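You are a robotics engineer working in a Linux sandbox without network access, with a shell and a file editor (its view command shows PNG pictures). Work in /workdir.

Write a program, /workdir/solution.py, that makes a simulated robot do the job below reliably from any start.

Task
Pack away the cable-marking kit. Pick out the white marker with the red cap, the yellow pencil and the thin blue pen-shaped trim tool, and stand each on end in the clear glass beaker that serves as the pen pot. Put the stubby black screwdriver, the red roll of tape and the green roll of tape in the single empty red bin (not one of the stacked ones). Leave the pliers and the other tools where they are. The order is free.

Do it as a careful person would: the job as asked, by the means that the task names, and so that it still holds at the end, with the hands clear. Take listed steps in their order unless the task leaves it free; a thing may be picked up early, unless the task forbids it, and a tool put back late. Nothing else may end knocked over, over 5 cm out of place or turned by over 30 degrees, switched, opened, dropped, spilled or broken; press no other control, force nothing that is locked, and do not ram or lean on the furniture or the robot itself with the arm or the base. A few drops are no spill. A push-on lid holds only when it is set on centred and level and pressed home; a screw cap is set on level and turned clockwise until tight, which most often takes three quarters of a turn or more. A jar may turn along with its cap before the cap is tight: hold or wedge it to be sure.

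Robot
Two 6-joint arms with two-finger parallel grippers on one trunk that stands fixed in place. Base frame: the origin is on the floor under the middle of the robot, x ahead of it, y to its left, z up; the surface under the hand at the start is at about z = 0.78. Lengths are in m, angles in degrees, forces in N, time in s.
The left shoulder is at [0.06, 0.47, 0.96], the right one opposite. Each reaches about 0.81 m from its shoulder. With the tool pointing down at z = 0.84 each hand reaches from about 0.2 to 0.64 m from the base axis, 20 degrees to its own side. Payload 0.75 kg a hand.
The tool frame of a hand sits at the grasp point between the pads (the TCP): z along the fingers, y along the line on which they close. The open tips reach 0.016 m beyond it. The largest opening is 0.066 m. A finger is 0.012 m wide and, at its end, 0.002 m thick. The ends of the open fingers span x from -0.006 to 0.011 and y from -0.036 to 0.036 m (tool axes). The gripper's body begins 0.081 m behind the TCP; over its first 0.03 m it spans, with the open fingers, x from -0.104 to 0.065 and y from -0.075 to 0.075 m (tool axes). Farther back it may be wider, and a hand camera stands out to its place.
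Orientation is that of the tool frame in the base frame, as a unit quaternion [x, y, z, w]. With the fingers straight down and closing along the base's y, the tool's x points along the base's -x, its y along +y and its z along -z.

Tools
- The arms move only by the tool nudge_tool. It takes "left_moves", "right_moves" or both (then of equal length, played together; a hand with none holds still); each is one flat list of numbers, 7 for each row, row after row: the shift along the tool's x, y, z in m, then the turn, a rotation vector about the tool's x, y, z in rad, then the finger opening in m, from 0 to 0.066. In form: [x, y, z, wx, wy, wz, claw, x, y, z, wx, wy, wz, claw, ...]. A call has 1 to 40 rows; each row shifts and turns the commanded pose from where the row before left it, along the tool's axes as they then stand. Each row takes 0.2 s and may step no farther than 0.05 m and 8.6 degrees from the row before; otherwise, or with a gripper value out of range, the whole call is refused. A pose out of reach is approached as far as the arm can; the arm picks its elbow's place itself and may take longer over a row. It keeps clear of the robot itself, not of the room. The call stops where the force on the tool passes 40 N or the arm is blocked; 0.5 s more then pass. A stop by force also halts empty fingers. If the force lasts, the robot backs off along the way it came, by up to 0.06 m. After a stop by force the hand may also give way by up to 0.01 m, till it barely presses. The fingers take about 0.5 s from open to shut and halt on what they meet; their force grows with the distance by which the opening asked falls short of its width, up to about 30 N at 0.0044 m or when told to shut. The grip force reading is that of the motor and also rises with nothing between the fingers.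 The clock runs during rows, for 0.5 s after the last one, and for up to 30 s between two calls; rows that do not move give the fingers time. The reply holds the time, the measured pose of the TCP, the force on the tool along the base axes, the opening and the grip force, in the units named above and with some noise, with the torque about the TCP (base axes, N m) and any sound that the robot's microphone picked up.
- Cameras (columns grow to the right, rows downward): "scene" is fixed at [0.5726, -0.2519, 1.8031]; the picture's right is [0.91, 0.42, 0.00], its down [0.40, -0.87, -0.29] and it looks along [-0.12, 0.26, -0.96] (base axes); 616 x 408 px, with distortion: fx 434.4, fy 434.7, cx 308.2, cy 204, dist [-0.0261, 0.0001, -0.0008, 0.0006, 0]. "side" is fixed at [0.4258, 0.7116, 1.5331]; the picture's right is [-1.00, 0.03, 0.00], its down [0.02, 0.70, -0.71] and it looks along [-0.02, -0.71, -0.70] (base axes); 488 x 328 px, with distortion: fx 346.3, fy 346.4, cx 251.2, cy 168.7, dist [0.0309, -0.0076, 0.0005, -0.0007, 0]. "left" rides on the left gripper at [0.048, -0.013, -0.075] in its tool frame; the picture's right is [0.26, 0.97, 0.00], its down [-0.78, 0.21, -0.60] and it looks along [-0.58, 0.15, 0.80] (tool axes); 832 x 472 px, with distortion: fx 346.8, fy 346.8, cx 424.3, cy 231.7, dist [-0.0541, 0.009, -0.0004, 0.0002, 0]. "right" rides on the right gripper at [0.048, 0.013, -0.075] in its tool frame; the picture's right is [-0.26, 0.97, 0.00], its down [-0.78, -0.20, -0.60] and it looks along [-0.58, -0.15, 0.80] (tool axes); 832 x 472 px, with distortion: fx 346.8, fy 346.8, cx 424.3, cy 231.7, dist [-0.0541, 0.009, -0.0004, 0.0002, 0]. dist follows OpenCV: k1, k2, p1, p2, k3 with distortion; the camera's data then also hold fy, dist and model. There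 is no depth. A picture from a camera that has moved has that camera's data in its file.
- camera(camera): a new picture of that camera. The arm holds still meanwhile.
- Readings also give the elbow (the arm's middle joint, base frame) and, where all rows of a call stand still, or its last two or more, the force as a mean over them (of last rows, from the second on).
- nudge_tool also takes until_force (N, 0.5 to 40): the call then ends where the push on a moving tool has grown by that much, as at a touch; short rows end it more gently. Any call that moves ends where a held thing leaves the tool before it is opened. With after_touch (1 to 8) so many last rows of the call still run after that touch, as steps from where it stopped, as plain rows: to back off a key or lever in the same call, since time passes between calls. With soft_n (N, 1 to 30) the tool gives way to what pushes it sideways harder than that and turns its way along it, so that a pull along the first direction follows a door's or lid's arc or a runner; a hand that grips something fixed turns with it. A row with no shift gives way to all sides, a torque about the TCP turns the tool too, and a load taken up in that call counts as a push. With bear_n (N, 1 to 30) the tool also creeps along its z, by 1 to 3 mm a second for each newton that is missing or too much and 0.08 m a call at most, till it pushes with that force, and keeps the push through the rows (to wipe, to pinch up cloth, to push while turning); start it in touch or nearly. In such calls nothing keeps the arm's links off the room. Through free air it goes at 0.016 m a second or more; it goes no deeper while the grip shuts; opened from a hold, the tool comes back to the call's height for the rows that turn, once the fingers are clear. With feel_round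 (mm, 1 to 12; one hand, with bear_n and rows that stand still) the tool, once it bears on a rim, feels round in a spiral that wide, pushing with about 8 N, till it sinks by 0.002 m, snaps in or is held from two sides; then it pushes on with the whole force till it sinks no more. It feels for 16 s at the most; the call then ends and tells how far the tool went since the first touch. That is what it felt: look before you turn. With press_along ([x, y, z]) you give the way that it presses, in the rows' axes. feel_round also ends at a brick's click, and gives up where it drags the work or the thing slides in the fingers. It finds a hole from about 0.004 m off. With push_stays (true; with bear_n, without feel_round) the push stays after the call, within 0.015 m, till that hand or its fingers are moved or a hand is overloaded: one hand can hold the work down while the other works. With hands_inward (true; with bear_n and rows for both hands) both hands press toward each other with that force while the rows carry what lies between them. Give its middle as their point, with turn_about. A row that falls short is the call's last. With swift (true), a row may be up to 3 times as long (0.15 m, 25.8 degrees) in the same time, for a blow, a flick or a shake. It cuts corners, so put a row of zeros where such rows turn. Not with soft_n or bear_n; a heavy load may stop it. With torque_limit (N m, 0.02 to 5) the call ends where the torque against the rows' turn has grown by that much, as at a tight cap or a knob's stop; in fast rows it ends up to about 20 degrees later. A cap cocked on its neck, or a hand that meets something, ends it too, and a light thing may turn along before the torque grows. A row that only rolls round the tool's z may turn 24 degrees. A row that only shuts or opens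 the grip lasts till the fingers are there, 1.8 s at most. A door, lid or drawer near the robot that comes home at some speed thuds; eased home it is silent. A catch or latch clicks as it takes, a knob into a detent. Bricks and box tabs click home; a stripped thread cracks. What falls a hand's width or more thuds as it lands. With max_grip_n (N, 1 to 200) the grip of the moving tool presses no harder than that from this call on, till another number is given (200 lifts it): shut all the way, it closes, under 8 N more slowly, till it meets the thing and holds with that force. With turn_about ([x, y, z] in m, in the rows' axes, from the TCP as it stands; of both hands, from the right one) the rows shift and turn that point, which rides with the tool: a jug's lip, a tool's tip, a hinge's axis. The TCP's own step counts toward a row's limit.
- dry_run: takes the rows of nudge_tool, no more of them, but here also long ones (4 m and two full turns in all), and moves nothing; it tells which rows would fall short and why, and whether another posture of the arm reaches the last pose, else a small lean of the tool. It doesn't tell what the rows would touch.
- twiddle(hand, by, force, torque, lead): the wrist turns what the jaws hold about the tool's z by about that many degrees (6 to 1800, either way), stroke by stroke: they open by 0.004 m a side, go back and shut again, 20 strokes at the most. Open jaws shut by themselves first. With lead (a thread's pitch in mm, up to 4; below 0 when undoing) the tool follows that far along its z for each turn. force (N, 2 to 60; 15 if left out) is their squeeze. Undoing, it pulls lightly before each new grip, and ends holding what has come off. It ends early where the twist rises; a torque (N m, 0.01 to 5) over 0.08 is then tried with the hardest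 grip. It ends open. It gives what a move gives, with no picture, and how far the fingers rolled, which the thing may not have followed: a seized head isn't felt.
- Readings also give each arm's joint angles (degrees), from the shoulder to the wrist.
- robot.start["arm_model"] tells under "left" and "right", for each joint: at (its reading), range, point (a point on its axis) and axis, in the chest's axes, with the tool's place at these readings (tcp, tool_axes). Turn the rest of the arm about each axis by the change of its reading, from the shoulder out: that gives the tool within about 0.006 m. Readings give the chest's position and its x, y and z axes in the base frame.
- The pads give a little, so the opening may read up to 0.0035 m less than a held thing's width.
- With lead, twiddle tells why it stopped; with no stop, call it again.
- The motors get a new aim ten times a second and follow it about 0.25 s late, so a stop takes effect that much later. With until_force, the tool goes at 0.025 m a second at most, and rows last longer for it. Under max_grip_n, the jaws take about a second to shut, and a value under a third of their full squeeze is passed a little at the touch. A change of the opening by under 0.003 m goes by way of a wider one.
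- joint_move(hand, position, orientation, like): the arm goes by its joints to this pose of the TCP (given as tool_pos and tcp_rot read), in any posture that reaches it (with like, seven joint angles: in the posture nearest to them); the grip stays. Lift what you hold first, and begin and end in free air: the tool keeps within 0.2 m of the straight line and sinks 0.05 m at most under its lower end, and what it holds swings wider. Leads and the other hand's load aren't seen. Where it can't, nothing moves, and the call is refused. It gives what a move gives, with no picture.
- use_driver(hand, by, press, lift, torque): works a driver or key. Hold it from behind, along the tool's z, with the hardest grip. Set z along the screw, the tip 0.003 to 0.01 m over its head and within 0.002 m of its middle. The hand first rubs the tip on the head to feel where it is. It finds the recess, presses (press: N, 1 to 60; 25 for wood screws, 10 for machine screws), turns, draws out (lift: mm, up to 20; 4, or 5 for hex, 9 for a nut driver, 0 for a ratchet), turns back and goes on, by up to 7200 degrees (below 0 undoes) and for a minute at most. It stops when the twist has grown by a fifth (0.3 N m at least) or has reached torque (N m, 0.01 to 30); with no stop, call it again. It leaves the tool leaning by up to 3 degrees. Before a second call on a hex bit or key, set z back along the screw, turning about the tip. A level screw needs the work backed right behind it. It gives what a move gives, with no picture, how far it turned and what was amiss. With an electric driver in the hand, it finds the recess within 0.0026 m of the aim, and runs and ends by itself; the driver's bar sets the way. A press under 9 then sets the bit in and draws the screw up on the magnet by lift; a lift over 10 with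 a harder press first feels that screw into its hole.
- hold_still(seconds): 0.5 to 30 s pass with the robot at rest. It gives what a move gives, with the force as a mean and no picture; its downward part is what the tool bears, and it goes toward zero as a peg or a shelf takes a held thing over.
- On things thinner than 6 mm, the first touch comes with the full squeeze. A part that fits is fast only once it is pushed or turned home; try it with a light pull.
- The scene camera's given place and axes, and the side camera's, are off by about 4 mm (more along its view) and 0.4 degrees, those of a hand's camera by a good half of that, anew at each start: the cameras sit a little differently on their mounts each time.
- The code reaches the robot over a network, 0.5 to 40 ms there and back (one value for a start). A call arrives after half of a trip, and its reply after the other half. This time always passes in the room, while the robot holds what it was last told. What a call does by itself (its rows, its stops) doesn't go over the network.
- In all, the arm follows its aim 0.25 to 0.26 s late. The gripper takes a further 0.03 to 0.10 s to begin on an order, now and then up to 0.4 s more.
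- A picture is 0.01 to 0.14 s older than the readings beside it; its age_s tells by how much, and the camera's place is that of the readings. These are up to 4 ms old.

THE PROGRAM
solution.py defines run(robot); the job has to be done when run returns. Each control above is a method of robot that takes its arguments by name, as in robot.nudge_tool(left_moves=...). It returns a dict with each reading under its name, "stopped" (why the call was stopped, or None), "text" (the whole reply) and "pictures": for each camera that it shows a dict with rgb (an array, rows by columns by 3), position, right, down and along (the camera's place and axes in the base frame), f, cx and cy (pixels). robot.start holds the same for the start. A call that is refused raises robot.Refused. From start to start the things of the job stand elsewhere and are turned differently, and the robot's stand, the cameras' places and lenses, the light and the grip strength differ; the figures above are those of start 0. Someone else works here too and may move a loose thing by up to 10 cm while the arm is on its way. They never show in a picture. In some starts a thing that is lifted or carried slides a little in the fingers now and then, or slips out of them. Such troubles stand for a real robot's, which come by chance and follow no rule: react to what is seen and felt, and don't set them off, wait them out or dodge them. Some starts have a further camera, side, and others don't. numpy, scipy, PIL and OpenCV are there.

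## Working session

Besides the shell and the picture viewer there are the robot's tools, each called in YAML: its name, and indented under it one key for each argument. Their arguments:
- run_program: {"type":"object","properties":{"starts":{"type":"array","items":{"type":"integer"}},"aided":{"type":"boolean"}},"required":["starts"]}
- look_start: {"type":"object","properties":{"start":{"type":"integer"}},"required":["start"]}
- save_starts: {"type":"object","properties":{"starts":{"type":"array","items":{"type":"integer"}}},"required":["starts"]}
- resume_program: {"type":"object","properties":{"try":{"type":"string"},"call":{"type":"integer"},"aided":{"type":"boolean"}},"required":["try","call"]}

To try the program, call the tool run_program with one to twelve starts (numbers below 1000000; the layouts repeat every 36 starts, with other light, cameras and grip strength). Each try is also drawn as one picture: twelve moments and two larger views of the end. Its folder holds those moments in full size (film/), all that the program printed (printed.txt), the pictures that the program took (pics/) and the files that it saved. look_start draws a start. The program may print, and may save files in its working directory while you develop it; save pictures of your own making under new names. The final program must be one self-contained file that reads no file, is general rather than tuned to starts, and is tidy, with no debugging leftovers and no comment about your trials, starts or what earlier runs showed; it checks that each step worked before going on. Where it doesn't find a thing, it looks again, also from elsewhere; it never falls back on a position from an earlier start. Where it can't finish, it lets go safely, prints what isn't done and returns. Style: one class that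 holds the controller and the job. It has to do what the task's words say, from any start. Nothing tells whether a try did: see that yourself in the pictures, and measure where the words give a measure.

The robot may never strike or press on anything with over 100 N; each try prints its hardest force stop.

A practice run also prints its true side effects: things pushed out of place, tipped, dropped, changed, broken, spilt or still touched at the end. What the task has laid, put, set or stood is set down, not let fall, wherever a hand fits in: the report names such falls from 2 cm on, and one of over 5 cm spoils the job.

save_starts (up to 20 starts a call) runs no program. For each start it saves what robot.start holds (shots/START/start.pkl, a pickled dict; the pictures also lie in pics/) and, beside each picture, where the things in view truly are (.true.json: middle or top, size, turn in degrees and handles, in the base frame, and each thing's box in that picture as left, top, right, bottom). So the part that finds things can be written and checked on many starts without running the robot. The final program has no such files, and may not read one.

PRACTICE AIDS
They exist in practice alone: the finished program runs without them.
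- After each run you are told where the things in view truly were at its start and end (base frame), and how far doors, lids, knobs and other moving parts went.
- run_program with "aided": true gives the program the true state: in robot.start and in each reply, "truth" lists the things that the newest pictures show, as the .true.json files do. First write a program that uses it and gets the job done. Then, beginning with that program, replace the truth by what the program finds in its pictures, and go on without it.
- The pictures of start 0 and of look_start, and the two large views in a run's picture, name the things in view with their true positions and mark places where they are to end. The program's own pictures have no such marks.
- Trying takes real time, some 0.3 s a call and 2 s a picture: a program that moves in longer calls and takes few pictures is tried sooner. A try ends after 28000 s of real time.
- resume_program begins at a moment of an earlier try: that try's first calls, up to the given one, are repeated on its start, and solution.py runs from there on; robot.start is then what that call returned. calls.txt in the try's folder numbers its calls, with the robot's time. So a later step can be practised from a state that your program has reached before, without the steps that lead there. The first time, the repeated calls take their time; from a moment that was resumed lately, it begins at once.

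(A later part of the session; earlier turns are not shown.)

run_program:
  starts: [116,118,119,120,121,122,123,124,125,126,127,131]

```text
start 116: the program ran to its end; ended at 472 s after 161 calls; force stops 0; side effects: none; picture: runs/016_start116/film.png
truly, at the start (base frame, m): marker pen middle [0.587, 0.233, 0.789], turned 91.0 degrees; lab beaker middle [0.496, 0.14, 0.827], turned 80.0 degrees; pencil middle [0.426, 0.327, 0.783], turned -160.0 degrees; trim tool middle [0.472, 0.001, 0.783], turned -137.0 degrees; stubby screwdriver middle [0.441, -0.193, 0.796], turned -62.0 degrees; stacking parts bin middle [0.59, -0.043, 0.82], turned 3.0 degrees; insulating tape middle [0.592, -0.28, 0.789], turned 123.0 degrees; insulating tape middle [0.72, 0.253, 0.789], turned 179.0 degrees
truly, at the end (base frame, m): marker pen middle [0.481, 0.125, 0.852], turned -65.0 degrees; lab beaker middle [0.496, 0.14, 0.827], turned 80.0 degrees; pencil middle [0.499, 0.139, 0.837], turned -142.0 degrees; trim tool middle [0.496, 0.129, 0.839], turned 4.0 degrees; stubby screwdriver middle [0.623, -0.025, 0.819], turned 78.0 degrees; stacking parts bin middle [0.59, -0.042, 0.82], turned 3.0 degrees; insulating tape middle [0.596, -0.077, 0.811], turned 105.0 degrees; insulating tape middle [0.599, -0.081, 0.792], turned 137.0 degrees; black test probe middle [0.53, -0.644, 0.79], turned -87.0 degrees
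truly, parts that move: spray button slides from 0 (shut) to 6 (open) mm: -0 at the start, -0 to -0 on the way, -0 at the end

start 118: the program ran to its end; ended at 979 s after 301 calls; force stops 0; side effects: stubby on the floor; picture: runs/016_start118/film.png
truly, at the start (base frame, m): marker pen middle [0.47, 0.322, 0.789], turned -40.0 degrees; lab beaker middle [0.548, -0.027, 0.827], turned -71.0 degrees; pencil middle [0.32, 0.203, 0.783], turned 124.0 degrees; trim tool middle [0.346, 0.117, 0.783], turned -96.0 degrees; stubby screwdriver middle [0.335, -0.359, 0.796], turned -38.0 degrees; stacking parts bin middle [0.384, -0.084, 0.82], turned -7.0 degrees; insulating tape middle [0.563, -0.322, 0.789], turned 164.0 degrees; insulating tape middle [0.708, 0.194, 0.789], turned 30.0 degrees
truly, at the end (base frame, m): marker pen middle [0.557, -0.03, 0.848], turned -43.0 degrees; lab beaker middle [0.548, -0.027, 0.827], turned -71.0 degrees; pencil middle [0.561, -0.039, 0.84], turned 163.0 degrees; trim tool middle [0.543, -0.039, 0.84], turned 19.0 degrees; stubby screwdriver middle [1.071, -0.204, 0.01], turned -53.0 degrees; stacking parts bin middle [0.384, -0.084, 0.82], turned -7.0 degrees; insulating tape middle [0.388, -0.06, 0.792], turned 105.0 degrees; insulating tape middle [0.379, -0.131, 0.792], turned 131.0 degrees; black test probe middle [0.48, -0.694, 0.79], turned -87.0 degrees
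truly, parts that move: spray button slides from 0 (shut) to 6 (open) mm: -0 at the start, -0 to -0 on the way, -0 at the end
not done: the screwdriver is not in the bin

start 119: the program ran to its end; ended at 473 s after 184 calls; force stops 1, the hardest at 40 N; side effects: none; picture: runs/016_start119/film.png
truly, at the start (base frame, m): marker pen middle [0.52, 0.296, 0.789], turned 75.0 degrees; lab beaker middle [0.614, 0.048, 0.827], turned 165.0 degrees; pencil middle [0.414, 0.287, 0.783], turned 98.0 degrees; trim tool middle [0.501, 0.072, 0.783], turned -128.0 degrees; stubby screwdriver middle [0.495, -0.244, 0.796], turned -171.0 degrees; stacking parts bin middle [0.399, -0.052, 0.82], turned 91.0 degrees; insulating tape middle [0.565, -0.373, 0.789], turned -1.0 degrees; insulating tape middle [0.663, 0.196, 0.789], turned 64.0 degrees
truly, at the end (base frame, m): marker pen middle [0.621, 0.061, 0.85], turned -168.0 degrees; lab beaker middle [0.614, 0.048, 0.827], turned 165.0 degrees; pencil middle [0.62, 0.043, 0.837], turned 62.0 degrees; trim tool middle [0.633, 0.042, 0.842], turned 76.0 degrees; stubby screwdriver middle [0.393, -0.047, 0.818], turned 15.0 degrees; stacking parts bin middle [0.399, -0.052, 0.82], turned 91.0 degrees; insulating tape middle [0.451, -0.048, 0.792], turned 61.0 degrees; insulating tape middle [0.368, -0.056, 0.792], turned 65.0 degrees
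truly, parts that move: spray button slides from 0 (shut) to 6 (open) mm: -0 at the start, -0 to -0 on the way, -0 at the end

start 120: the program ran to its end; ended at 473 s after 171 calls; force stops 0; side effects: none; picture: runs/016_start120/film.png
truly, at the start (base frame, m): marker pen middle [0.424, 0.182, 0.789], turned 7.0 degrees; lab beaker middle [0.549, 0.12, 0.827], turned 4.0 degrees; pencil middle [0.403, 0.082, 0.783], turned -77.0 degrees; trim tool middle [0.43, -0.006, 0.783], turned 87.0 degrees; stubby screwdriver middle [0.337, -0.353, 0.796], turned 156.0 degrees; stacking parts bin middle [0.496, -0.149, 0.82], turned 114.0 degrees; insulating tape middle [0.462, -0.378, 0.789], turned -44.0 degrees; insulating tape middle [0.646, 0.149, 0.789], turned -90.0 degrees
truly, at the end (base frame, m): marker pen middle [0.54, 0.112, 0.85], turned 81.0 degrees; lab beaker middle [0.549, 0.118, 0.827], turned 3.0 degrees; pencil middle [0.567, 0.113, 0.841], turned 170.0 degrees; trim tool middle [0.553, 0.105, 0.839], turned 162.0 degrees; stubby screwdriver middle [0.455, -0.208, 0.818], turned 12.0 degrees; stacking parts bin middle [0.463, -0.208, 0.82], turned 108.0 degrees; insulating tape middle [0.427, -0.217, 0.792], turned 56.0 degrees; insulating tape middle [0.511, -0.194, 0.792], turned -72.0 degrees
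truly, parts that move: spray button slides from 0 (shut) to 6 (open) mm: -0 at the start, -0 to -0 on the way, -0 at the end

start 121: the program ran to its end; ended at 475 s after 185 calls; force stops 1, the hardest at 40 N; side effects: none; picture: runs/016_start121/film.png
truly, at the start (base frame, m): marker pen middle [0.442, 0.11, 0.789], turned -71.0 degrees; lab beaker middle [0.548, 0.078, 0.827], turned 28.0 degrees; pencil middle [0.335, 0.085, 0.783], turned 120.0 degrees; trim tool middle [0.512, -0.029, 0.783], turned -56.0 degrees; stubby screwdriver middle [0.443, -0.354, 0.796], turned -48.0 degrees; stacking parts bin middle [0.384, -0.191, 0.82], turned 3.0 degrees; insulating tape middle [0.503, -0.148, 0.789], turned -147.0 degrees; insulating tape middle [0.664, 0.199, 0.789], turned -81.0 degrees; nine volt battery middle [0.66, -0.17, 0.804], turned -102.0 degrees; power resistor middle [0.64, -0.3, 0.785], turned -75.0 degrees; blackened fuse middle [0.62, -0.4, 0.783], turned 10.0 degrees
truly, at the end (base frame, m): marker pen middle [0.557, 0.071, 0.849], turned 151.0 degrees; lab beaker middle [0.548, 0.078, 0.827], turned 28.0 degrees; pencil middle [0.565, 0.082, 0.841], turned 105.0 degrees; trim tool middle [0.563, 0.097, 0.843], turned 139.0 degrees; stubby screwdriver middle [0.385, -0.212, 0.819], turned 86.0 degrees; stacking parts bin middle [0.384, -0.191, 0.82], turned 3.0 degrees; insulating tape middle [0.382, -0.154, 0.792], turned -145.0 degrees; insulating tape middle [0.384, -0.239, 0.792], turned -101.0 degrees; black test probe middle [0.48, -0.694, 0.79], turned -87.0 degrees
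truly, parts that move: spray button slides from 0 (shut) to 6 (open) mm: -0 at the start, -0 to -0 on the way, -0 at the end

start 122: the program ran to its end; ended at 437 s after 162 calls; force stops 0; side effects: none; picture: runs/016_start122/film.png
truly, at the start (base frame, m): marker pen middle [0.394, 0.285, 0.789], turned -17.0 degrees; lab beaker middle [0.418, 0.09, 0.827], turned 177.0 degrees; pencil middle [0.321, 0.157, 0.783], turned 164.0 degrees; trim tool middle [0.27, 0.015, 0.783], turned -49.0 degrees; stubby screwdriver middle [0.478, -0.334, 0.796], turned 144.0 degrees; stacking parts bin middle [0.501, -0.08, 0.82], turned 2.0 degrees; insulating tape middle [0.42, -0.234, 0.789], turned -175.0 degrees; insulating tape middle [0.697, 0.2, 0.789], turned 36.0 degrees; nine volt battery middle [0.61, -0.17, 0.804], turned -102.0 degrees; pliers middle [0.673, 0.078, 0.788], turned 18.0 degrees
truly, at the end (base frame, m): marker pen middle [0.427, 0.092, 0.847], turned -30.0 degrees; lab beaker middle [0.418, 0.09, 0.827], turned 177.0 degrees; pencil middle [0.433, 0.082, 0.841], turned -164.0 degrees; trim tool middle [0.414, 0.08, 0.838], turned 45.0 degrees; stubby screwdriver middle [0.508, -0.09, 0.816], turned 92.0 degrees; stacking parts bin middle [0.501, -0.08, 0.82], turned 2.0 degrees; insulating tape middle [0.504, -0.042, 0.792], turned -175.0 degrees; insulating tape middle [0.506, -0.132, 0.792], turned -9.0 degrees; black test probe middle [0.43, -0.694, 0.79], turned -87.0 degrees; red test probe middle [0.43, -0.722, 0.79], turned -87.0 degrees; blackened fuse middle [0.57, -0.4, 0.783], turned 10.0 degrees

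start 123: the program ran to its end; ended at 461 s after 175 calls; force stops 0; side effects: none; picture: runs/016_start123/film.png
truly, at the start (base frame, m): marker pen middle [0.394, 0.283, 0.789], turned -140.0 degrees; lab beaker middle [0.473, 0.063, 0.827], turned 167.0 degrees; pencil middle [0.291, 0.137, 0.783], turned -74.0 degrees; trim tool middle [0.329, -0.001, 0.783], turned -115.0 degrees; stubby screwdriver middle [0.291, -0.309, 0.796], turned 117.0 degrees; stacking parts bin middle [0.397, -0.098, 0.82], turned -91.0 degrees; insulating tape middle [0.474, -0.262, 0.789], turned -134.0 degrees; insulating tape middle [0.609, 0.178, 0.789], turned -100.0 degrees; nine volt battery middle [0.61, -0.17, 0.804], turned -102.0 degrees; power resistor middle [0.59, -0.3, 0.785], turned -75.0 degrees; cross screwdriver middle [0.68, -0.04, 0.795], turned -28.0 degrees
truly, at the end (base frame, m): marker pen middle [0.457, 0.063, 0.851], turned -76.0 degrees; lab beaker middle [0.473, 0.063, 0.827], turned 166.0 degrees; pencil middle [0.488, 0.061, 0.841], turned 146.0 degrees; trim tool middle [0.478, 0.05, 0.838], turned -43.0 degrees; stubby screwdriver middle [0.374, -0.103, 0.818], turned -4.0 degrees; stacking parts bin middle [0.397, -0.098, 0.82], turned -91.0 degrees; insulating tape middle [0.42, -0.099, 0.792], turned -51.0 degrees; insulating tape middle [0.348, -0.1, 0.792], turned 138.0 degrees; black test probe middle [0.43, -0.694, 0.79], turned -87.0 degrees; red test probe middle [0.43, -0.721, 0.79], turned -87.0 degrees; blackened fuse middle [0.57, -0.4, 0.783], turned 10.0 degrees; glass fuse middle [0.58, -0.5, 0.783], turned -20.0 degrees

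start 124: the program ran to its end; ended at 402 s after 147 calls; force stops 0; side effects: none; picture: runs/016_start124/film.png
truly, at the start (base frame, m): marker pen middle [0.535, 0.312, 0.789], turned 123.0 degrees; lab beaker middle [0.463, 0.086, 0.827], turned -148.0 degrees; pencil middle [0.413, 0.261, 0.783], turned 175.0 degrees; trim tool middle [0.334, 0.078, 0.783], turned 20.0 degrees; stubby screwdriver middle [0.37, -0.328, 0.796], turned 89.0 degrees; stacking parts bin middle [0.367, -0.133, 0.82], turned -137.0 degrees; insulating tape middle [0.532, -0.345, 0.789], turned 27.0 degrees; insulating tape middle [0.614, 0.18, 0.789], turned -166.0 degrees
truly, at the end (base frame, m): marker pen middle [0.479, 0.088, 0.851], turned 140.0 degrees; lab beaker middle [0.463, 0.086, 0.827], turned -148.0 degrees; pencil middle [0.459, 0.078, 0.837], turned -101.0 degrees; trim tool middle [0.471, 0.074, 0.84], turned 52.0 degrees; stubby screwdriver middle [0.363, -0.13, 0.838], turned -43.0 degrees; stacking parts bin middle [0.367, -0.133, 0.82], turned -137.0 degrees; insulating tape middle [0.343, -0.11, 0.811], turned 70.0 degrees; insulating tape middle [0.342, -0.113, 0.792], turned 31.0 degrees; black test probe middle [0.48, -0.694, 0.79], turned -87.0 degrees

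start 125: the program ran to its end; ended at 398 s after 146 calls; force stops 0; side effects: none; picture: runs/016_start125/film.png
truly, at the start (base frame, m): marker pen middle [0.533, 0.244, 0.789], turned 97.0 degrees; lab beaker middle [0.504, 0.076, 0.827], turned 123.0 degrees; pencil middle [0.406, 0.264, 0.783], turned -121.0 degrees; trim tool middle [0.371, 0.166, 0.783], turned -84.0 degrees; stubby screwdriver middle [0.401, -0.297, 0.796], turned -42.0 degrees; stacking parts bin middle [0.432, -0.071, 0.82], turned -93.0 degrees; insulating tape middle [0.518, -0.309, 0.789], turned 137.0 degrees; insulating tape middle [0.606, 0.239, 0.789], turned -24.0 degrees
truly, at the end (base frame, m): marker pen middle [0.519, 0.075, 0.849], turned 115.0 degrees; lab beaker middle [0.504, 0.076, 0.827], turned 123.0 degrees; pencil middle [0.498, 0.063, 0.838], turned -29.0 degrees; trim tool middle [0.505, 0.072, 0.836], turned 54.0 degrees; stubby screwdriver middle [0.411, -0.075, 0.819], turned -7.0 degrees; stacking parts bin middle [0.432, -0.071, 0.82], turned -93.0 degrees; insulating tape middle [0.469, -0.077, 0.792], turned -137.0 degrees; insulating tape middle [0.385, -0.074, 0.792], turned -139.0 degrees; black test probe middle [0.48, -0.644, 0.79], turned -87.0 degrees; red test probe middle [0.48, -0.672, 0.79], turned -87.0 degrees
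truly, parts that move: spray button slides from 0 (shut) to 6 (open) mm: -0 at the start, -0 to -0 on the way, -0 at the end

start 126: the program ran to its end; ended at 423 s after 163 calls; force stops 0; side effects: none; picture: runs/016_start126/film.png
truly, at the start (base frame, m): marker pen middle [0.533, 0.322, 0.789], turned -101.0 degrees; lab beaker middle [0.551, 0.069, 0.827], turned -100.0 degrees; pencil middle [0.435, 0.085, 0.783], turned -10.0 degrees; trim tool middle [0.336, 0.102, 0.783], turned 68.0 degrees; stubby screwdriver middle [0.427, -0.366, 0.796], turned -53.0 degrees; stacking parts bin middle [0.401, -0.191, 0.82], turned 21.0 degrees; insulating tape middle [0.552, -0.297, 0.789], turned -131.0 degrees; insulating tape middle [0.66, 0.202, 0.789], turned 115.0 degrees
truly, at the end (base frame, m): marker pen middle [0.542, 0.08, 0.851], turned -4.0 degrees; lab beaker middle [0.551, 0.069, 0.827], turned -100.0 degrees; pencil middle [0.557, 0.064, 0.837], turned -81.0 degrees; trim tool middle [0.557, 0.073, 0.836], turned -153.0 degrees; stubby screwdriver middle [0.41, -0.21, 0.819], turned 108.0 degrees; stacking parts bin middle [0.401, -0.191, 0.82], turned 21.0 degrees; insulating tape middle [0.394, -0.169, 0.792], turned -102.0 degrees; insulating tape middle [0.419, -0.237, 0.792], turned 84.0 degrees; black test probe middle [0.48, -0.694, 0.79], turned -87.0 degrees
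truly, parts that move: spray button slides from 0 (shut) to 6 (open) mm: -0 at the start, -0 to -0 on the way, -0 at the end

start 127: the program ran to its end; ended at 464 s after 173 calls; force stops 0; side effects: none; picture: runs/016_start127/film.png
truly, at the start (base frame, m): marker pen middle [0.492, 0.29, 0.789], turned -106.0 degrees; lab beaker middle [0.466, 0.048, 0.827], turned -150.0 degrees; pencil middle [0.342, 0.148, 0.783], turned 11.0 degrees; trim tool middle [0.352, 0.011, 0.783], turned 22.0 degrees; stubby screwdriver middle [0.344, -0.389, 0.796], turned 106.0 degrees; stacking parts bin middle [0.335, -0.167, 0.82], turned 147.0 degrees; insulating tape middle [0.481, -0.376, 0.789], turned 18.0 degrees; insulating tape middle [0.684, 0.141, 0.789], turned -40.0 degrees; nine volt battery middle [0.61, -0.22, 0.804], turned -102.0 degrees; power resistor middle [0.59, -0.35, 0.785], turned -75.0 degrees; cross screwdriver middle [0.68, -0.09, 0.795], turned -28.0 degrees
truly, at the end (base frame, m): marker pen middle [0.478, 0.044, 0.85], turned -53.0 degrees; lab beaker middle [0.466, 0.048, 0.827], turned -150.0 degrees; pencil middle [0.465, 0.043, 0.837], turned -137.0 degrees; trim tool middle [0.456, 0.038, 0.839], turned 163.0 degrees; stubby screwdriver middle [0.333, -0.166, 0.819], turned 59.0 degrees; stacking parts bin middle [0.335, -0.167, 0.82], turned 147.0 degrees; insulating tape middle [0.319, -0.189, 0.792], turned -10.0 degrees; insulating tape middle [0.357, -0.124, 0.792], turned -107.0 degrees; blackened fuse middle [0.57, -0.45, 0.783], turned 10.0 degrees; black test probe middle [0.43, -0.744, 0.79], turned -87.0 degrees
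truly, parts that move: spray button slides from 0 (shut) to 6 (open) mm: -0 at the start, -0 to -0 on the way, -0 at the end

start 131: the program ran to its end; ended at 444 s after 161 calls; force stops 0; side effects: none; picture: runs/016_start131/film.png
truly, at the start (base frame, m): marker pen middle [0.534, 0.273, 0.789], turned -92.0 degrees; lab beaker middle [0.399, 0.144, 0.827], turned -138.0 degrees; pencil middle [0.44, 0.319, 0.783], turned -150.0 degrees; trim tool middle [0.546, 0.11, 0.783], turned -9.0 degrees; stubby screwdriver middle [0.404, -0.197, 0.796], turned 100.0 degrees; stacking parts bin middle [0.533, -0.058, 0.82], turned 179.0 degrees; insulating tape middle [0.564, -0.25, 0.789], turned 115.0 degrees; insulating tape middle [0.619, 0.232, 0.789], turned -172.0 degrees
truly, at the end (base frame, m): marker pen middle [0.409, 0.152, 0.849], turned 169.0 degrees; lab beaker middle [0.399, 0.144, 0.827], turned -138.0 degrees; pencil middle [0.415, 0.142, 0.841], turned -136.0 degrees; trim tool middle [0.409, 0.131, 0.842], turned -112.0 degrees; stubby screwdriver middle [0.538, -0.064, 0.838], turned 82.0 degrees; stacking parts bin middle [0.533, -0.058, 0.82], turned 179.0 degrees; insulating tape middle [0.533, -0.093, 0.811], turned 109.0 degrees; insulating tape middle [0.538, -0.086, 0.792], turned 176.0 degrees; black test probe middle [0.48, -0.644, 0.79], turned -87.0 degrees; red test probe middle [0.48, -0.672, 0.79], turned -87.0 degrees
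truly, parts that move: spray button slides from 0 (shut) to 6 (open) mm: -0 at the start, -0 to -0 on the way, -0 at the end
```

```bash
cd /workdir; grep -E "PRINT|STOP|SEARCH|SOUND" runs/016_*/log.txt | cut -c10-200; grep -n -A60 "PICK.*screwdriver" runs/016_start118/log.txt | cut -c1-170 | head -90
```

```text
start118/log.txt:PRINT trying again: the red tape is not where it was
start118/log.txt:PRINT trying again: the screwdriver is not between the fingers
start118/log.txt:   SOUND 88 heard: thud
start118/log.txt:   STOP 89 stopped (right hand): the held thing left the tool; the commanded pose is now the measured one
start118/log.txt:   SOUND 89 heard: thud
start118/log.txt:SEARCH t=242 n=94 screwdriver
start118/log.txt:SEARCH t=486 n=163 screwdriver
start118/log.txt:PRINT trying again: the pencil is not where it was
start118/log.txt:SEARCH t=682 n=216 screwdriver
start118/log.txt:PRINT not done: the screwdriver is not in the bin
start119/log.txt:PRINT trying again: the screwdriver is not where it was
start119/log.txt:   STOP 117 stopped in row 1 (left hand): the force on the tool passed its limit at 40 N (the readings are from after the stop); the commanded pose is now the measured one
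start119/log.txt:PRINT trying again: stopped in row 1 (left hand): the force on the tool passed its limit at 40 N (the readings are from after the stop); the commanded pose is now the measure
start119/log.txt:PRINT trying again: the pencil is not where it was
start120/log.txt:PRINT trying again: the bin is not where it was
start121/log.txt:PRINT trying again: the pencil is not where it was
start121/log.txt:   STOP 129 stopped in row 1 (left hand): the force on the tool passed its limit at 40 N (the readings are from after the stop); the commanded pose is now the measured one
start121/log.txt:PRINT trying again: stopped in row 1 (left hand): the force on the tool passed its limit at 40 N (the readings are from after the stop); the commanded pose is now the measure
start123/log.txt:   STOP 61 stopped in row 7 (right hand): the held thing left the tool; the commanded pose is now the measured one
start123/log.txt:PRINT trying again: stopped in row 7 (right hand): the held thing left the tool; the commanded pose is now the measured one
start123/log.txt:PRINT trying again: the pencil is not between the fingers
start127/log.txt:PRINT trying again: the screwdriver is not where it was
153:PICK t=203 n=80 screwdriver right > bin
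154-   glide 81 r to [ 311.4 -350.1  876. ] off [ 1.2 -0.  -0.9] 0.3 deg Fz 6.6 w 0.0662 
155-   grain 82 False 0.79 shift [-1.4 -0.1 -0.7] 0.2s
156-   table screwdriver table 1 0.012 True 0.92 sh 0.91 [ 304.7 -346.8  796.5] yaw -38  0.2s
157-   glide 83 r to [ 307.9 -349.2  821. ] off [ 1.6 -0.5 -0. ] 0.4 deg Fz 6.8 w 0.054 
158-   grain 84 False 0.76 shift [-0.8  0.4  0.3] 0.2s
159-   table screwdriver table 1 0.012 True 0.88 sh 0.93 [ 305.  -346.3  796.5] yaw -39  0.2s
160-   glide 85 r to [ 308.1 -348.8  799. ] off [ 0.6  0.3 -0.7] 0.2 deg Fz 7.8 w 0.054 
161-   grip 86 r 0.0 -> 0.0322 33.3 F [0.2, -0.1, 4.8]
162-   glide 87 r to [ 308.1 -348.8  876. ] off [2.5 0.5 2. ] 0.4 deg Fz -9.0 w 0.0 HOLD 
163-PRINT trying again: the screwdriver is not between the fingers
164-BACK_OFF t=233 n=87 
165-   SOUND 88 heard: thud
166-   STOP 89 stopped (right hand): the held thing left the tool; the commanded pose is now the measured one
167-   SOUND 89 heard: thud
168-TAKE_STOCK t=239 n=92 
169-   table bin table 1 0.012 0.85 sh 0.98 [378.1 -87.8 780. ] yaw -8  0.1s
170-   table beaker table 1 0.012 0.90 sh 1.00 [543.3 -33.  780. ] yaw 0  0.0s
171-   table marker table 1 0.012 0.89 sh 1.00 [462.6 320.1 789. ] yaw -40  0.2s
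172-   table pencil table 1 0.012 0.92 sh 0.82 [314.1 200.  783. ] yaw -146  0.2s
173-   table trim tool table 1 0.012 0.93 sh 0.86 [345.4 111.9 783. ] yaw 174  0.2s
174-   table red tape table 1 0.55 0.53 sh 1.00 [657.   63.5 789.5] yaw 0  0.1s
175-   table green tape table 1 0.55 0.55 sh 1.00 [ 771.5 -268.5  789.5] yaw 0  0.1s
176-   table screwdriver table 1 0.55 0.59 sh 1.00 [665.3 -20.9 796.5] yaw 94  0.8s
177-SEARCH t=242 n=94 screwdriver
178-   glide 95 r to [ 397.6 -139.7  962.8] off [ 0.7 -0.6 -0.1] 0.3 deg Fz -1.8 w 0.0659 
179-   grain 96 False 0.85 shift [-0.2  0.1  0.3] 0.3s
180-   home screwdriver bin 2 0.47 sh 1.00 [ 339.  -148.6  805.9] yaw -24  0.9s
181-   table screwdriver table 1 0.55 0.59 sh 1.00 [665.3 -20.9 796.5] yaw 94  0.8s
182-   glide 98 r to [618.9 -99.9 981.3] off [ 0.5 -0.5  1.2] 0.3 deg Fz -0.5 w 0.0659 
183-   grain 99 False 0.84 shift [ 0.6 -0.1 -0.1] 0.3s
184-   table screwdriver table 2 0.012 0.55 sh 1.00 [668.2 -24.2 796.5] yaw 99  0.5s
185-   glide 101 r to [ 305.  -402.7  979.7] off [ 2.5 -2.5 -0.5] 0.4 deg Fz 1.2 w 0.0659 
186-   grain 102 False 0.87 shift [-0.7 -2.8 -0.6] 0.5s
187-   table screwdriver table 2 0.55 0.59 sh 1.00 [639.5 277.7 796.5] yaw -4  1.4s
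188-   glide 104 l to [607.8 324.4 978.6] off [1.2 0.1 4.6] 0.7 deg Fz -2.7 w 0.0659 
189-   grain 105 False 0.89 shift [-0.1  2.4 -0. ] 0.4s
190-   table screwdriver table 2 0.012 0.58 sh 1.00 [642.8 275.8 796.5] yaw 117  0.5s
191-   grain 108 False 0.85 shift [-0.5 -0.4 -0.4] 0.5s
192-   grain 109 False 0.87 shift [-0.2  0.2  1.1] 0.3s
193-   grain 111 False 0.81 shift [-0.1 -0.2 -0. ] 0.2s
194-   grain 112 False 0.85 shift [-0.2  0.5  0.3] 0.4s
195-   grain 114 False 0.84 shift [ 0.  -0.6  0.3] 0.5s
196-   grain 115 False 0.86 shift [ 0.7 -0.9 -0.1] 0.4s
197-   grain 119 False 0.84 shift [ 0.5 -0.2  0.9] 0.5s
198-   grain 120 False 0.86 shift [ 1.4 -0.6  0.3] 0.6s
199-   grain 122 False 0.87 shift [ 0.7 -0.   0.5] 0.4s
200-   grain 123 False 0.88 shift [-0.1 -0.9 -0.2] 0.4s
201-   table screwdriver table 12 0.55 0.57 sh 1.00 [610.2 391.9 796.5] yaw -86  12.8s
202-   glide 124 l to [583.3 440.5 978. ] off [1.7 0.8 3.2] 0.6 deg Fz -5.1 w 0.0659 
203-   grain 125 False 0.84 shift [-0.3  0.7  0.3] 0.3s
204-   table screwdriver table 2 0.012 0.57 sh 1.00 [615.8 398.1 796.5] yaw -91  0.5s
205-   table screwdriver table 12 0.55 0.54 sh 0.75 [619.2 332.9 796.5] yaw -89  12.0s
206-   glide 127 l to [588.8 381.3 977.5] off [2.3 0.8 5. ] 0.6 deg Fz -4.6 w 0.0659 
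207-   grain 128 False 0.85 shift [ 0.6  0.6 -0. ] 0.3s
208-   table screwdriver table 2 0.012 0.57 sh 1.00 [644.5 274.8 796.5] yaw 119  0.5s
209-   table screwdriver table 12 0.55 0.55 sh 1.00 [786.2 307.4 796.5] yaw 74  12.3s
210-   glide 130 l to [704.9 354.4 970.2] off [ 0.4 -0.1  5.9] 0.5 deg Fz -4.8 w 0.0659 
211-   grain 131 False 0.88 shift [ 0.4 -1.2  0.7] 0.8s
212-   table screwdriver table 2 0.012 0.41 sh 1.00 [763.  295.7 796.5] yaw 16  0.5s
213-  plan trim tool beaker left 0.4+0.9 w7 p8 c0 [-1.292  0.175 -0.007  0.015  0.005] 6.6s
```

View /workdir/runs/016_start118/film.png

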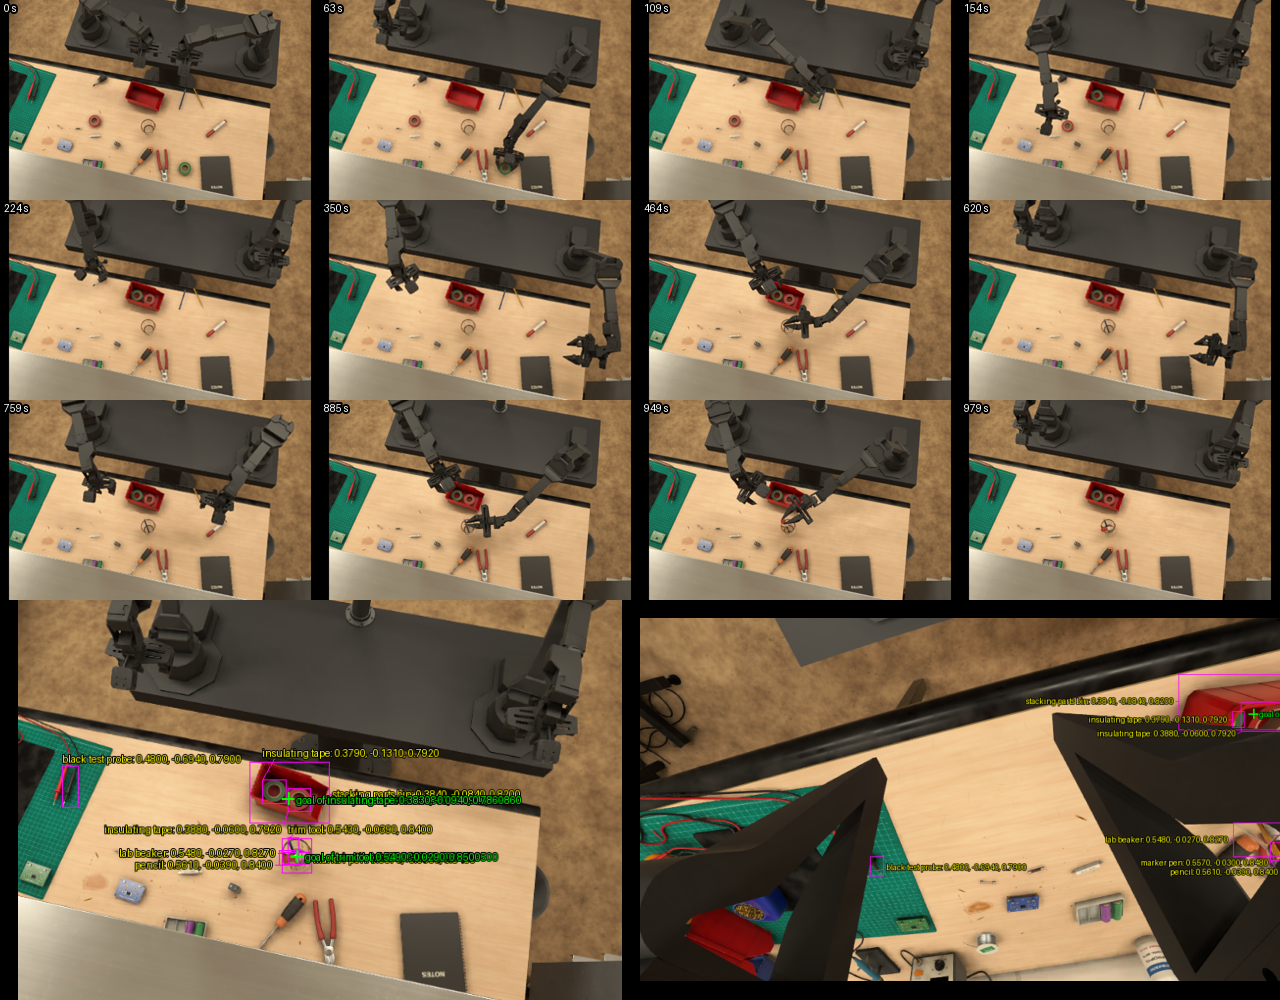

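```bash
cd /workdir; for f in runs/01[0156]_*/log.txt; do grep -nE "PRINT.*(left the tool|not between)" $f | while IFS=: read n rest; do echo "== $f"; head -$n $f | grep -E "^PICK|^PUT" | tail -1; head -$n $f | grep -E "glide|grip" | tail -3 | cut -c1-130; echo "$rest" | cut -c1-90; name=$(head -$n $f | grep -E "^PICK" | tail -1 | sed -E 's/PICK t=[0-9]+ n=[0-9]+ (.*) (left|right) > .*/\1/'); tail -n +$n $f | grep -E "SOUND|(table|home) $name" | head -3 | cut -c1-120; done; done
```

```text
== runs/010_start13/log.txt
PICK t=40 n=14 green tape left > table
   glide 17 l to [623.5 189.6 826.5] off [-0.3  0.7  2.1] 0.4 deg Fz 6.0 w 0.0347 
   glide 19 l to [622.7 190.1 804.5] off [-1.1 -0.3  0.7] 0.5 deg Fz 5.5 w 0.0347 
   grip 20 l 0.0 -> 0.0142 31.9 F [-10.8, 5.8, 7.8]
PRINT trying again: stopped in row 7 (left hand): the held thing left the tool; the comman
   table green tape 1 0.55 0.85 sh 1.00 [644.7 181.  789.5] yaw 0 err [-13 -11   0] tilt 0 0.0s
   table green tape 1 0.012 False 0.96 sh 0.55 [646.  180.  789.5] yaw 0 err [-12 -12   0] tilt 0 0.0s
   table green tape 1 0.012 True 0.93 sh 0.94 [645.  180.2 789.5] yaw 0 err [-13 -12   0] tilt 0 0.0s
== runs/010_start13/log.txt
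PICK t=387 n=137 pencil left > beaker
   glide 140 l to [360.4  93.8 817. ] off [-0.  -1.2 -0. ] 0.1 deg Fz 5.9 w 0.0266 
   glide 142 l to [360.5  94.5 795. ] off [ 0.9 -0.   1.2] 0.2 deg Fz 6.3 w 0.0266 
   grip 143 l 0.0 -> 0.0059 31.9 F [4.5, -3.3, 7.8]
PRINT trying again: stopped in row 7 (left hand): the held thing left the tool; the comman
   table pencil 1 0.55 0.94 sh 0.92 [323.7  62.7 783. ] yaw 26 err [-19 -14   0] tilt 120 0.2s
   table pencil 1 0.012 False 0.95 sh 1.00 [321.7  62.2 783. ] yaw 26 err [-21 -15   0] tilt 120 0.2s
   table pencil 1 0.012 True 0.92 sh 0.95 [322.   63.2 783. ] yaw 24 err [-21 -14   0] tilt 120 0.2s
== runs/010_start14/log.txt
PICK t=352 n=122 pencil left > beaker
   glide 125 l to [308.8  95.3 818.8] off [0.1 1.  0.6] 0.2 deg Fz 6.8 w 0.0271 
   glide 127 l to [307.9  95.5 796.8] off [1.2 0.4 0.5] 0.1 deg Fz 6.1 w 0.0271 
   grip 128 l 0.0 -> 0.0 25.3 F [2.2, -5.2, 9.1]
PRINT trying again: the pencil is not between the fingers
   table pencil 1 0.012 False 0.93 sh 1.00 [322.3 148.9 783. ] yaw -106 err [  4 -10   0] tilt 60 0.3s
   table pencil 1 0.012 False 0.95 sh 0.63 [319.2 139.5 783. ] yaw 73 err [  1 -20   0] tilt 60 0.2s
   table pencil 1 0.012 True 0.95 sh 0.58 [320.3 140.2 783. ] yaw 76 err [  2 -19   0] tilt 60 0.1s
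== runs/010_start18/log.txt
PICK t=41 n=14 green tape left > table
   glide 19 l to [644.6 194.  804.6] off [-0.5 -1.4  1.4] 0.1 deg Fz 3.7 w 0.035 
   grip 20 l 0.0 -> 0.0143 26.5 F [-15.2, 6.6, 5.3]
   glide 21 l to [644.6 194.  881.6] off [1.2 2.5 0.4] 0.3 deg Fz -8.0 w 0.0002 HOLD err [20 26 82] tilt 0
PRINT trying again: the green tape is not between the fingers
   table green tape 1 0.55 0.86 sh 1.00 [662.2 186.5 789.5] yaw 0 err [11  3  0] tilt 0 0.1s
   table green tape 1 0.012 False 0.96 sh 0.45 [661.7 183.5 789.5] yaw 0 err [11  0  0] tilt 0 0.0s
   table green tape 1 0.012 True 0.96 sh 0.94 [663.5 186.5 789.5] yaw 0 err [12  3  0] tilt 0 0.1s
== runs/010_start18/log.txt
PICK t=362 n=131 pencil left > beaker
   glide 136 l to [452.7 138.1 795. ] off [1.9 1.6 1.2] 0.3 deg Fz 4.5 w 0.0266 
   grip 137 l 0.0 -> 0.0056 25.8 F [5.0, -5.3, 7.6]
   glide 138 l to [452.7 138.1 872. ] off [ 0.4 -1.6  1.6] 0.5 deg Fz -8.6 w 0.0002 HOLD err [-32  -4  78] tilt 64
PRINT trying again: the pencil is not between the fingers
   table pencil 1 0.55 0.91 sh 1.00 [484.9  90.6 783. ] yaw 81 err [10  1  0] tilt 60 0.4s
   table pencil 1 0.012 False 0.92 sh 1.00 [485.4  90.1 783. ] yaw 82 err [10  0  0] tilt 60 0.2s
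   table pencil 1 0.012 True 0.92 sh 1.00 [485.4  91.9 783. ] yaw 82 err [10  2  0] tilt 60 0.2s
== runs/010_start20/log.txt
PUT t=327 n=124 left beaker
   glide 122 l to [273.6 219.7 795.8] off [-0.2  0.5  0.6] 0.3 deg Fz 11.3 w 0.0266 
   grip 123 l 0.0 -> 0.0054 33.4 F [-3.9, 1.0, 10.1]
   glide 124 l to [273.6 219.7 872.8] off [ 0.2 -1.6  1.1] 0.5 deg Fz -9.3 w 0.0056 HOLD err [ 3 -5  0] tilt 47
PRINT trying again: stopped in row 1 (left hand): the held thing left the tool; the comman
   table pencil 1 0.55 0.89 sh 1.00 [299.5 243.3 783. ] yaw -26 err [ 3 -5  0] tilt 60 0.3s
   table pencil 1 0.012 False 0.97 sh 0.55 [302.1 242.  783. ] yaw -26 err [ 6 -6  0] tilt 60 0.4s
   table pencil 1 0.012 True 0.97 sh 0.53 [301.1 240.5 783. ] yaw -26 err [ 5 -7  0] tilt 60 0.2s
== runs/011_start22/log.txt
PICK t=213 n=85 trim tool left > beaker
   glide 88 l to [301.1  46.1 817.8] off [ 0.2 -0.9  0.4] 0.1 deg Fz 5.7 w 0.027 
   glide 90 l to [299.5  45.7 795.8] off [ 0.9 -1.6  0.8] 0.2 deg Fz 5.0 w 0.027 
   grip 91 l 0.0 -> 0.0056 33.3 F [3.8, -4.8, 7.8]
PRINT trying again: stopped in row 4 (left hand): the held thing left the tool; the comman
   table trim tool 1 0.55 0.91 sh 1.00 [330.9  98.  783. ] yaw -110 err [-2 -5  0] tilt 60 0.6s
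   table trim tool 1 0.012 False 0.94 sh 1.00 [329.9  98.8 783. ] yaw -110 err [-3 -4  0] tilt 60 0.2s
   table trim tool 1 0.012 True 0.98 sh 0.72 [327.9  96.6 783. ] yaw -108 err [-5 -6  0] tilt 60 0.1s
== runs/011_start33/log.txt
PICK t=293 n=113 pencil left > beaker
   glide 116 l to [325.9 224.2 817.8] off [0.5 1.  0.8] 0.5 deg Fz 6.6 w 0.027 
   glide 118 l to [326.3 224.  795.8] off [-1.5 -0.4  1.2] 0.3 deg Fz 10.2 w 0.0269 
   grip 119 l 0.0 -> 0.0059 24.2 F [1.3, -2.0, 15.0]
PRINT trying again: stopped in row 7 (left hand): the held thing left the tool; the comman
   table pencil 1 0.55 0.87 sh 1.00 [356.  190.5 783. ] yaw 135 err [ 0 -2  0] tilt 0 0.3s
   table pencil 1 0.012 False 0.97 sh 0.66 [353.5 192.  783. ] yaw 134 err [-2 -1  0] tilt 0 0.3s
   table pencil 1 0.012 True 0.97 sh 0.58 [354.5 191.3 783. ] yaw 134 err [-1 -2  0] tilt 0 0.2s
== runs/015_start34/log.txt
PUT t=688 n=197 left beaker
   glide 195 l to [256.4 162.  795.8] off [ 1.1 -2.6  2.2] 0.7 deg Fz 6.7 w 0.0262 
   grip 196 l 0.0 -> 0.0055 32.7 F [1.3, -2.8, 8.0]
   glide 197 l to [256.4 162.  872.8] off [ 0.6 -1.2  1. ] 0.3 deg Fz -11.1 w 0.0049 HOLD err [ 0  0 -1] tilt 9
PRINT trying again: stopped in row 1 (left hand): the held thing left the tool; the comman
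   table trim tool table 1 0.55 0.50 sh 1.00 [ 700.6 -360.1  783. ] yaw -0 err [ 424 -475    0] tilt 0 0.5s
   home trim tool beaker 2 0.17 sh 1.00 [465.6 122.9 844.2] yaw -101 err [189   8  61] tilt 0 1.0s
   table trim tool table 1 0.55 0.50 sh 1.00 [ 700.6 -360.1  783. ] yaw -0 err [ 424 -475    0] tilt 0 0.4s
== runs/015_start73/log.txt
PUT t=468 n=160 right bin
   glide 158 r to [ 319.8 -445.7  799. ] off [ 0.8 -0.6 -0. ] 0.3 deg Fz 7.4 w 0.0544 
   grip 159 r 0.0 -> 0.0341 22.7 F [-0.4, -0.2, 4.5]
   glide 160 r to [ 319.8 -445.7  876. ] off [-0.1  1.6  1.3] 0.6 deg Fz -11.7 w 0.0341 HOLD err [  4 -10  -1] tilt 2
PRINT trying again: stopped in row 17 (right hand): the held thing left the tool; the comm
   table screwdriver table 1 0.55 0.91 sh 1.00 [ 368.4 -309.3  796.5] yaw 146 err [ 3 -7  7] tilt 166 0.6s
   table screwdriver table 1 0.012 True 0.91 sh 1.00 [ 368.7 -310.3  796.5] yaw 145 err [ 3 -7  7] tilt 166 0.2s
   table screwdriver table 1 0.012 True 0.87 sh 1.00 [ 369.5 -310.8  796.5] yaw 145 err [ 4 -8  7] tilt 166 0.2s
== runs/015_start73/log.txt
PICK t=484 n=168 screwdriver right > bin
   glide 171 r to [ 368.7 -310.3  821. ] off [-0.3 -1.1 -0.2] 0.3 deg Fz 6.8 w 0.0538 
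   glide 173 r to [ 369.5 -310.8  799. ] off [-0.5 -0.1  0.1] 0.4 deg Fz 6.2 w 0.0538 
   grip 174 r 0.0 -> 0.0339 22.7 F [-4.1, -2.6, 4.8]
PRINT trying again: stopped in row 7 (right hand): the held thing left the tool; the comma
   table screwdriver table 1 0.55 0.91 sh 1.00 [ 373.8 -312.8  796.5] yaw 150 err [ 4 -6  6] tilt 154 0.7s
   table screwdriver table 1 0.012 True 0.91 sh 1.00 [ 372.5 -312.3  796.5] yaw 150 err [ 3 -5  6] tilt 154 0.2s
   table screwdriver table 1 0.012 True 0.89 sh 0.45 [ 372.8 -312.5  796.5] yaw 150 err [ 3 -6  6] tilt 154 0.1s
== runs/015_start75/log.txt
PUT t=220 n=72 right table
   glide 70 r to [ 326.3 -187.2  799. ] off [ 0.3 -0.6  0.1] 0.2 deg Fz 5.2 w 0.0539 
   grip 71 r 0.0 -> 0.0333 33.0 F [3.0, 2.2, 7.7]
   glide 72 r to [ 326.3 -187.2  876. ] off [-0.3  0.7 -1.1] 0.3 deg Fz -9.7 w 0.0333 HOLD err [ 7  3 -1] tilt 0
PRINT trying again: stopped in row 11 (right hand): the held thing left the tool; the comm
   table screwdriver table 1 0.55 0.85 sh 1.00 [ 436.9 -228.1  796.5] yaw 63 err [9 1 7] tilt 166 0.8s
   table screwdriver table 1 0.012 True 0.87 sh 0.49 [ 435.8 -228.9  796.5] yaw 65 err [7 1 7] tilt 166 0.1s
   table screwdriver table 1 0.012 True 0.83 sh 0.55 [ 435.4 -230.1  796.5] yaw 65 err [ 6 -1  7] tilt 166 0.2s
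== runs/015_start76/log.txt
PICK t=282 n=110 pencil left > beaker
   glide 113 l to [553.4 269.3 817.3] off [ 0.5 -0.3  1.3] 0.4 deg Fz 5.8 w 0.027 
   glide 115 l to [553.6 268.5 795.3] off [-0.5 -0.6  1.3] 0.2 deg Fz 6.0 w 0.027 
   grip 116 l 0.0 -> 0.0 25.6 F [4.9, -0.3, 8.8]
PRINT trying again: the pencil is not between the fingers
   table pencil table 1 0.012 0.92 sh 1.00 [550.1 217.2 783. ] yaw 92 err [-7 -2  0] tilt 60 0.2s
   table pencil table 1 0.012 False 0.97 sh 1.00 [550.4 217.  783. ] yaw 93 err [-7 -2  0] tilt 60 0.3s
   table pencil table 1 0.012 True 0.96 sh 1.00 [550.3 217.8 783. ] yaw 94 err [-7 -1  0] tilt 60 0.2s
== runs/016_start118/log.txt
PICK t=203 n=80 screwdriver right > bin
   glide 85 r to [ 308.1 -348.8  799. ] off [ 0.6  0.3 -0.7] 0.2 deg Fz 7.8 w 0.054 
   grip 86 r 0.0 -> 0.0322 33.3 F [0.2, -0.1, 4.8]
   glide 87 r to [ 308.1 -348.8  876. ] off [2.5 0.5 2. ] 0.4 deg Fz -9.0 w 0.0 HOLD 
PRINT trying again: the screwdriver is not between the fingers
   SOUND 88 heard: thud
   SOUND 89 heard: thud
   table screwdriver table 1 0.55 0.59 sh 1.00 [665.3 -20.9 796.5] yaw 94  0.8s
== runs/016_start123/log.txt
PICK t=131 n=54 screwdriver right > bin
   glide 57 r to [ 302.4 -328.5  821. ] off [ 1.4  0.2 -0.8] 0.3 deg Fz 6.3 w 0.0536 
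   glide 59 r to [ 303.3 -327.7  799. ] off [ 1.  -0.3  0.1] 0.4 deg Fz 7.2 w 0.0536 
   grip 60 r 0.0 -> 0.0332 25.0 F [2.9, 0.2, 10.2]
PRINT trying again: stopped in row 7 (right hand): the held thing left the tool; the comma
   table screwdriver table 1 0.55 0.89 sh 1.00 [ 310.3 -326.7  796.5] yaw 111  0.6s
   table screwdriver table 1 0.012 True 0.93 sh 0.39 [ 308.1 -328.6  796.5] yaw 114  0.1s
   table screwdriver table 1 0.012 True 0.90 sh 0.44 [ 309.3 -331.3  796.5] yaw 114  0.2s
== runs/016_start123/log.txt
PICK t=279 n=112 pencil left > beaker
   glide 117 l to [248.9 129.6 795.3] off [ 0.7  0.1 -0.8] 0.4 deg Fz 5.3 w 0.0266 
   grip 118 l 0.0 -> 0.0057 25.2 F [-4.0, 6.9, 5.0]
   glide 119 l to [248.9 129.6 872.3] off [-0.   0.3  2.2] 0.3 deg Fz -9.8 w 0.0 HOLD 
PRINT trying again: the pencil is not between the fingers
   table pencil table 1 0.55 0.88 sh 0.88 [275.2 141.4 783. ] yaw -173  0.3s
   table pencil table 1 0.012 False 0.96 sh 1.00 [266.  140.1 783. ] yaw 8  0.4s
   table pencil table 1 0.012 True 0.94 sh 1.00 [266.9 140.8 783. ] yaw 8  0.1s
```

```bash
cd /workdir; grep -B14 -A8 "STOP" runs/016_start119/log.txt | cut -c1-150;  grep -B14 -A8 "STOP" runs/016_start121/log.txt | cut -c1-150
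```

```text
   table pencil table 1 0.012 0.91 sh 1.00 [407.1 299.2 783. ] yaw -172  0.2s
   table trim tool table 1 0.55 0.52 sh 1.00 [ 787.5 -464.5  783. ] yaw 2  0.6s
   table red tape table 1 0.55 0.65 sh 1.00 [ 859.8 -275.3  789.5] yaw 0  0.1s
   table green tape table 1 0.55 0.64 sh 1.00 [ 861.  -251.   789.5] yaw 0  0.1s
   table screwdriver table 1 0.55 0.61 sh 1.00 [716.8  -9.1 796.5] yaw 97  0.8s
  plan pencil beaker left 0.3+0.8 w7 p0 c0 [-0.648  0.125 -0.017  0.     0.009] 6.0s
PICK t=268 n=110 pencil left > beaker
   glide 111 l to [358.6 292.2 872. ] off [ 1.   0.4 -0. ] 0.3 deg Fz 2.1 w 0.0656 
   grain 112 False 0.76 shift [-1.5  2.2 -2.1] 0.7s
   table pencil table 1 0.012 False 0.95 sh 0.57 [391.7 296.9 783. ] yaw 9  0.3s
   glide 113 l to [352.2 290.3 817. ] off [ 0.7 -1.1  0. ] 0.2 deg Fz 6.3 w 0.0272 
   grain 114 False NONE 0.3s
   table pencil table 1 0.012 True 0.95 sh 0.52 [390.2 296.9 783. ] yaw 9  0.1s
   glide 116 l to [350.7 290.3 795. ] off [ 1.7 -1.9  5.7] 0.5 deg Fz 24.1 w 0.0278 
   STOP 117 stopped in row 1 (left hand): the force on the tool passed its limit at 40 N (the readings are from after the stop); the commanded pose is
PRINT trying again: stopped in row 1 (left hand): the force on the tool passed its limit at 40 N (the readings are from after the stop); the commanded
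BACK_OFF t=288 n=117 
TAKE_STOCK t=294 n=122 
   table bin table 1 0.012 0.81 sh 0.98 [389.5 -44.  780. ] yaw 92  0.1s
   table beaker table 1 0.012 0.87 sh 1.00 [607.2  56.  780. ] yaw 0  0.0s
   table marker table 1 0.012 0.90 sh 1.00 [511.2 307.9 789. ] yaw 74  0.2s
   table pencil table 1 0.012 0.87 sh 1.00 [395.4 298.2 783. ] yaw 9  0.1s
   table trim tool table 1 0.55 0.52 sh 1.00 [ 787.5 -465.7  783. ] yaw 0  0.6s
   table pencil table 1 0.012 0.89 sh 0.90 [332.3  95.4 783. ] yaw 29  0.2s
   table trim tool table 1 0.55 0.29 sh 1.00 [560.3  95.9 783. ] yaw -103  0.6s
   table red tape table 1 0.55 0.61 sh 1.00 [716.  136.5 789.5] yaw 0  0.1s
   table green tape table 1 0.55 0.21 sh 1.00 [510.5 -10.5 789.5] yaw 0  0.0s
   table screwdriver table 1 0.55 0.59 sh 1.00 [649.7 293.7 796.5] yaw -6  0.9s
  plan pencil beaker left 0.3+0.8 w7 p-8 c0 [ 0.246  0.3   -0.01  -0.009  0.006] 6.7s
PICK t=304 n=123 pencil left > beaker
   glide 124 l to [373.2 118.  872.8] off [ 0.1 -0.   1.5] 0.4 deg Fz 1.4 w 0.0658 
   grain 125 False 0.84 shift [ 0.8 -1.3  0.5] 0.2s
   table pencil table 1 0.012 False 0.92 sh 0.89 [341.3  99.5 783. ] yaw -147  0.3s
   glide 126 l to [373.1 119.8 817.8] off [0.4 0.4 1. ] 0.1 deg Fz 5.2 w 0.0268 
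   grain 127 False NONE 0.5s
   table pencil table 1 0.012 True 0.92 sh 0.98 [338.3  97.5 783. ] yaw -150  0.2s
   glide 128 l to [371.  116.4 795.8] off [0.1 0.4 2.3] 0.4 deg Fz 8.6 w 0.0275 
   STOP 129 stopped in row 1 (left hand): the force on the tool passed its limit at 40 N (the readings are from after the stop); the commanded pose is
PRINT trying again: stopped in row 1 (left hand): the force on the tool passed its limit at 40 N (the readings are from after the stop); the commanded
BACK_OFF t=324 n=129 
TAKE_STOCK t=330 n=134 
   table bin table 1 0.012 0.92 sh 1.00 [ 388.5 -176.5  780. ] yaw 2  0.1s
   table beaker table 1 0.012 0.90 sh 1.00 [556.   91.3 780. ] yaw 0  0.0s
   table marker table 1 0.012 0.94 sh 1.00 [448.1 126.  789. ] yaw -71  0.2s
   table pencil table 1 0.012 0.95 sh 0.93 [343.5  99.8 783. ] yaw -151  0.2s
   table trim tool table 1 0.55 0.29 sh 1.00 [559.8  95.7 783. ] yaw -104  0.6s
```

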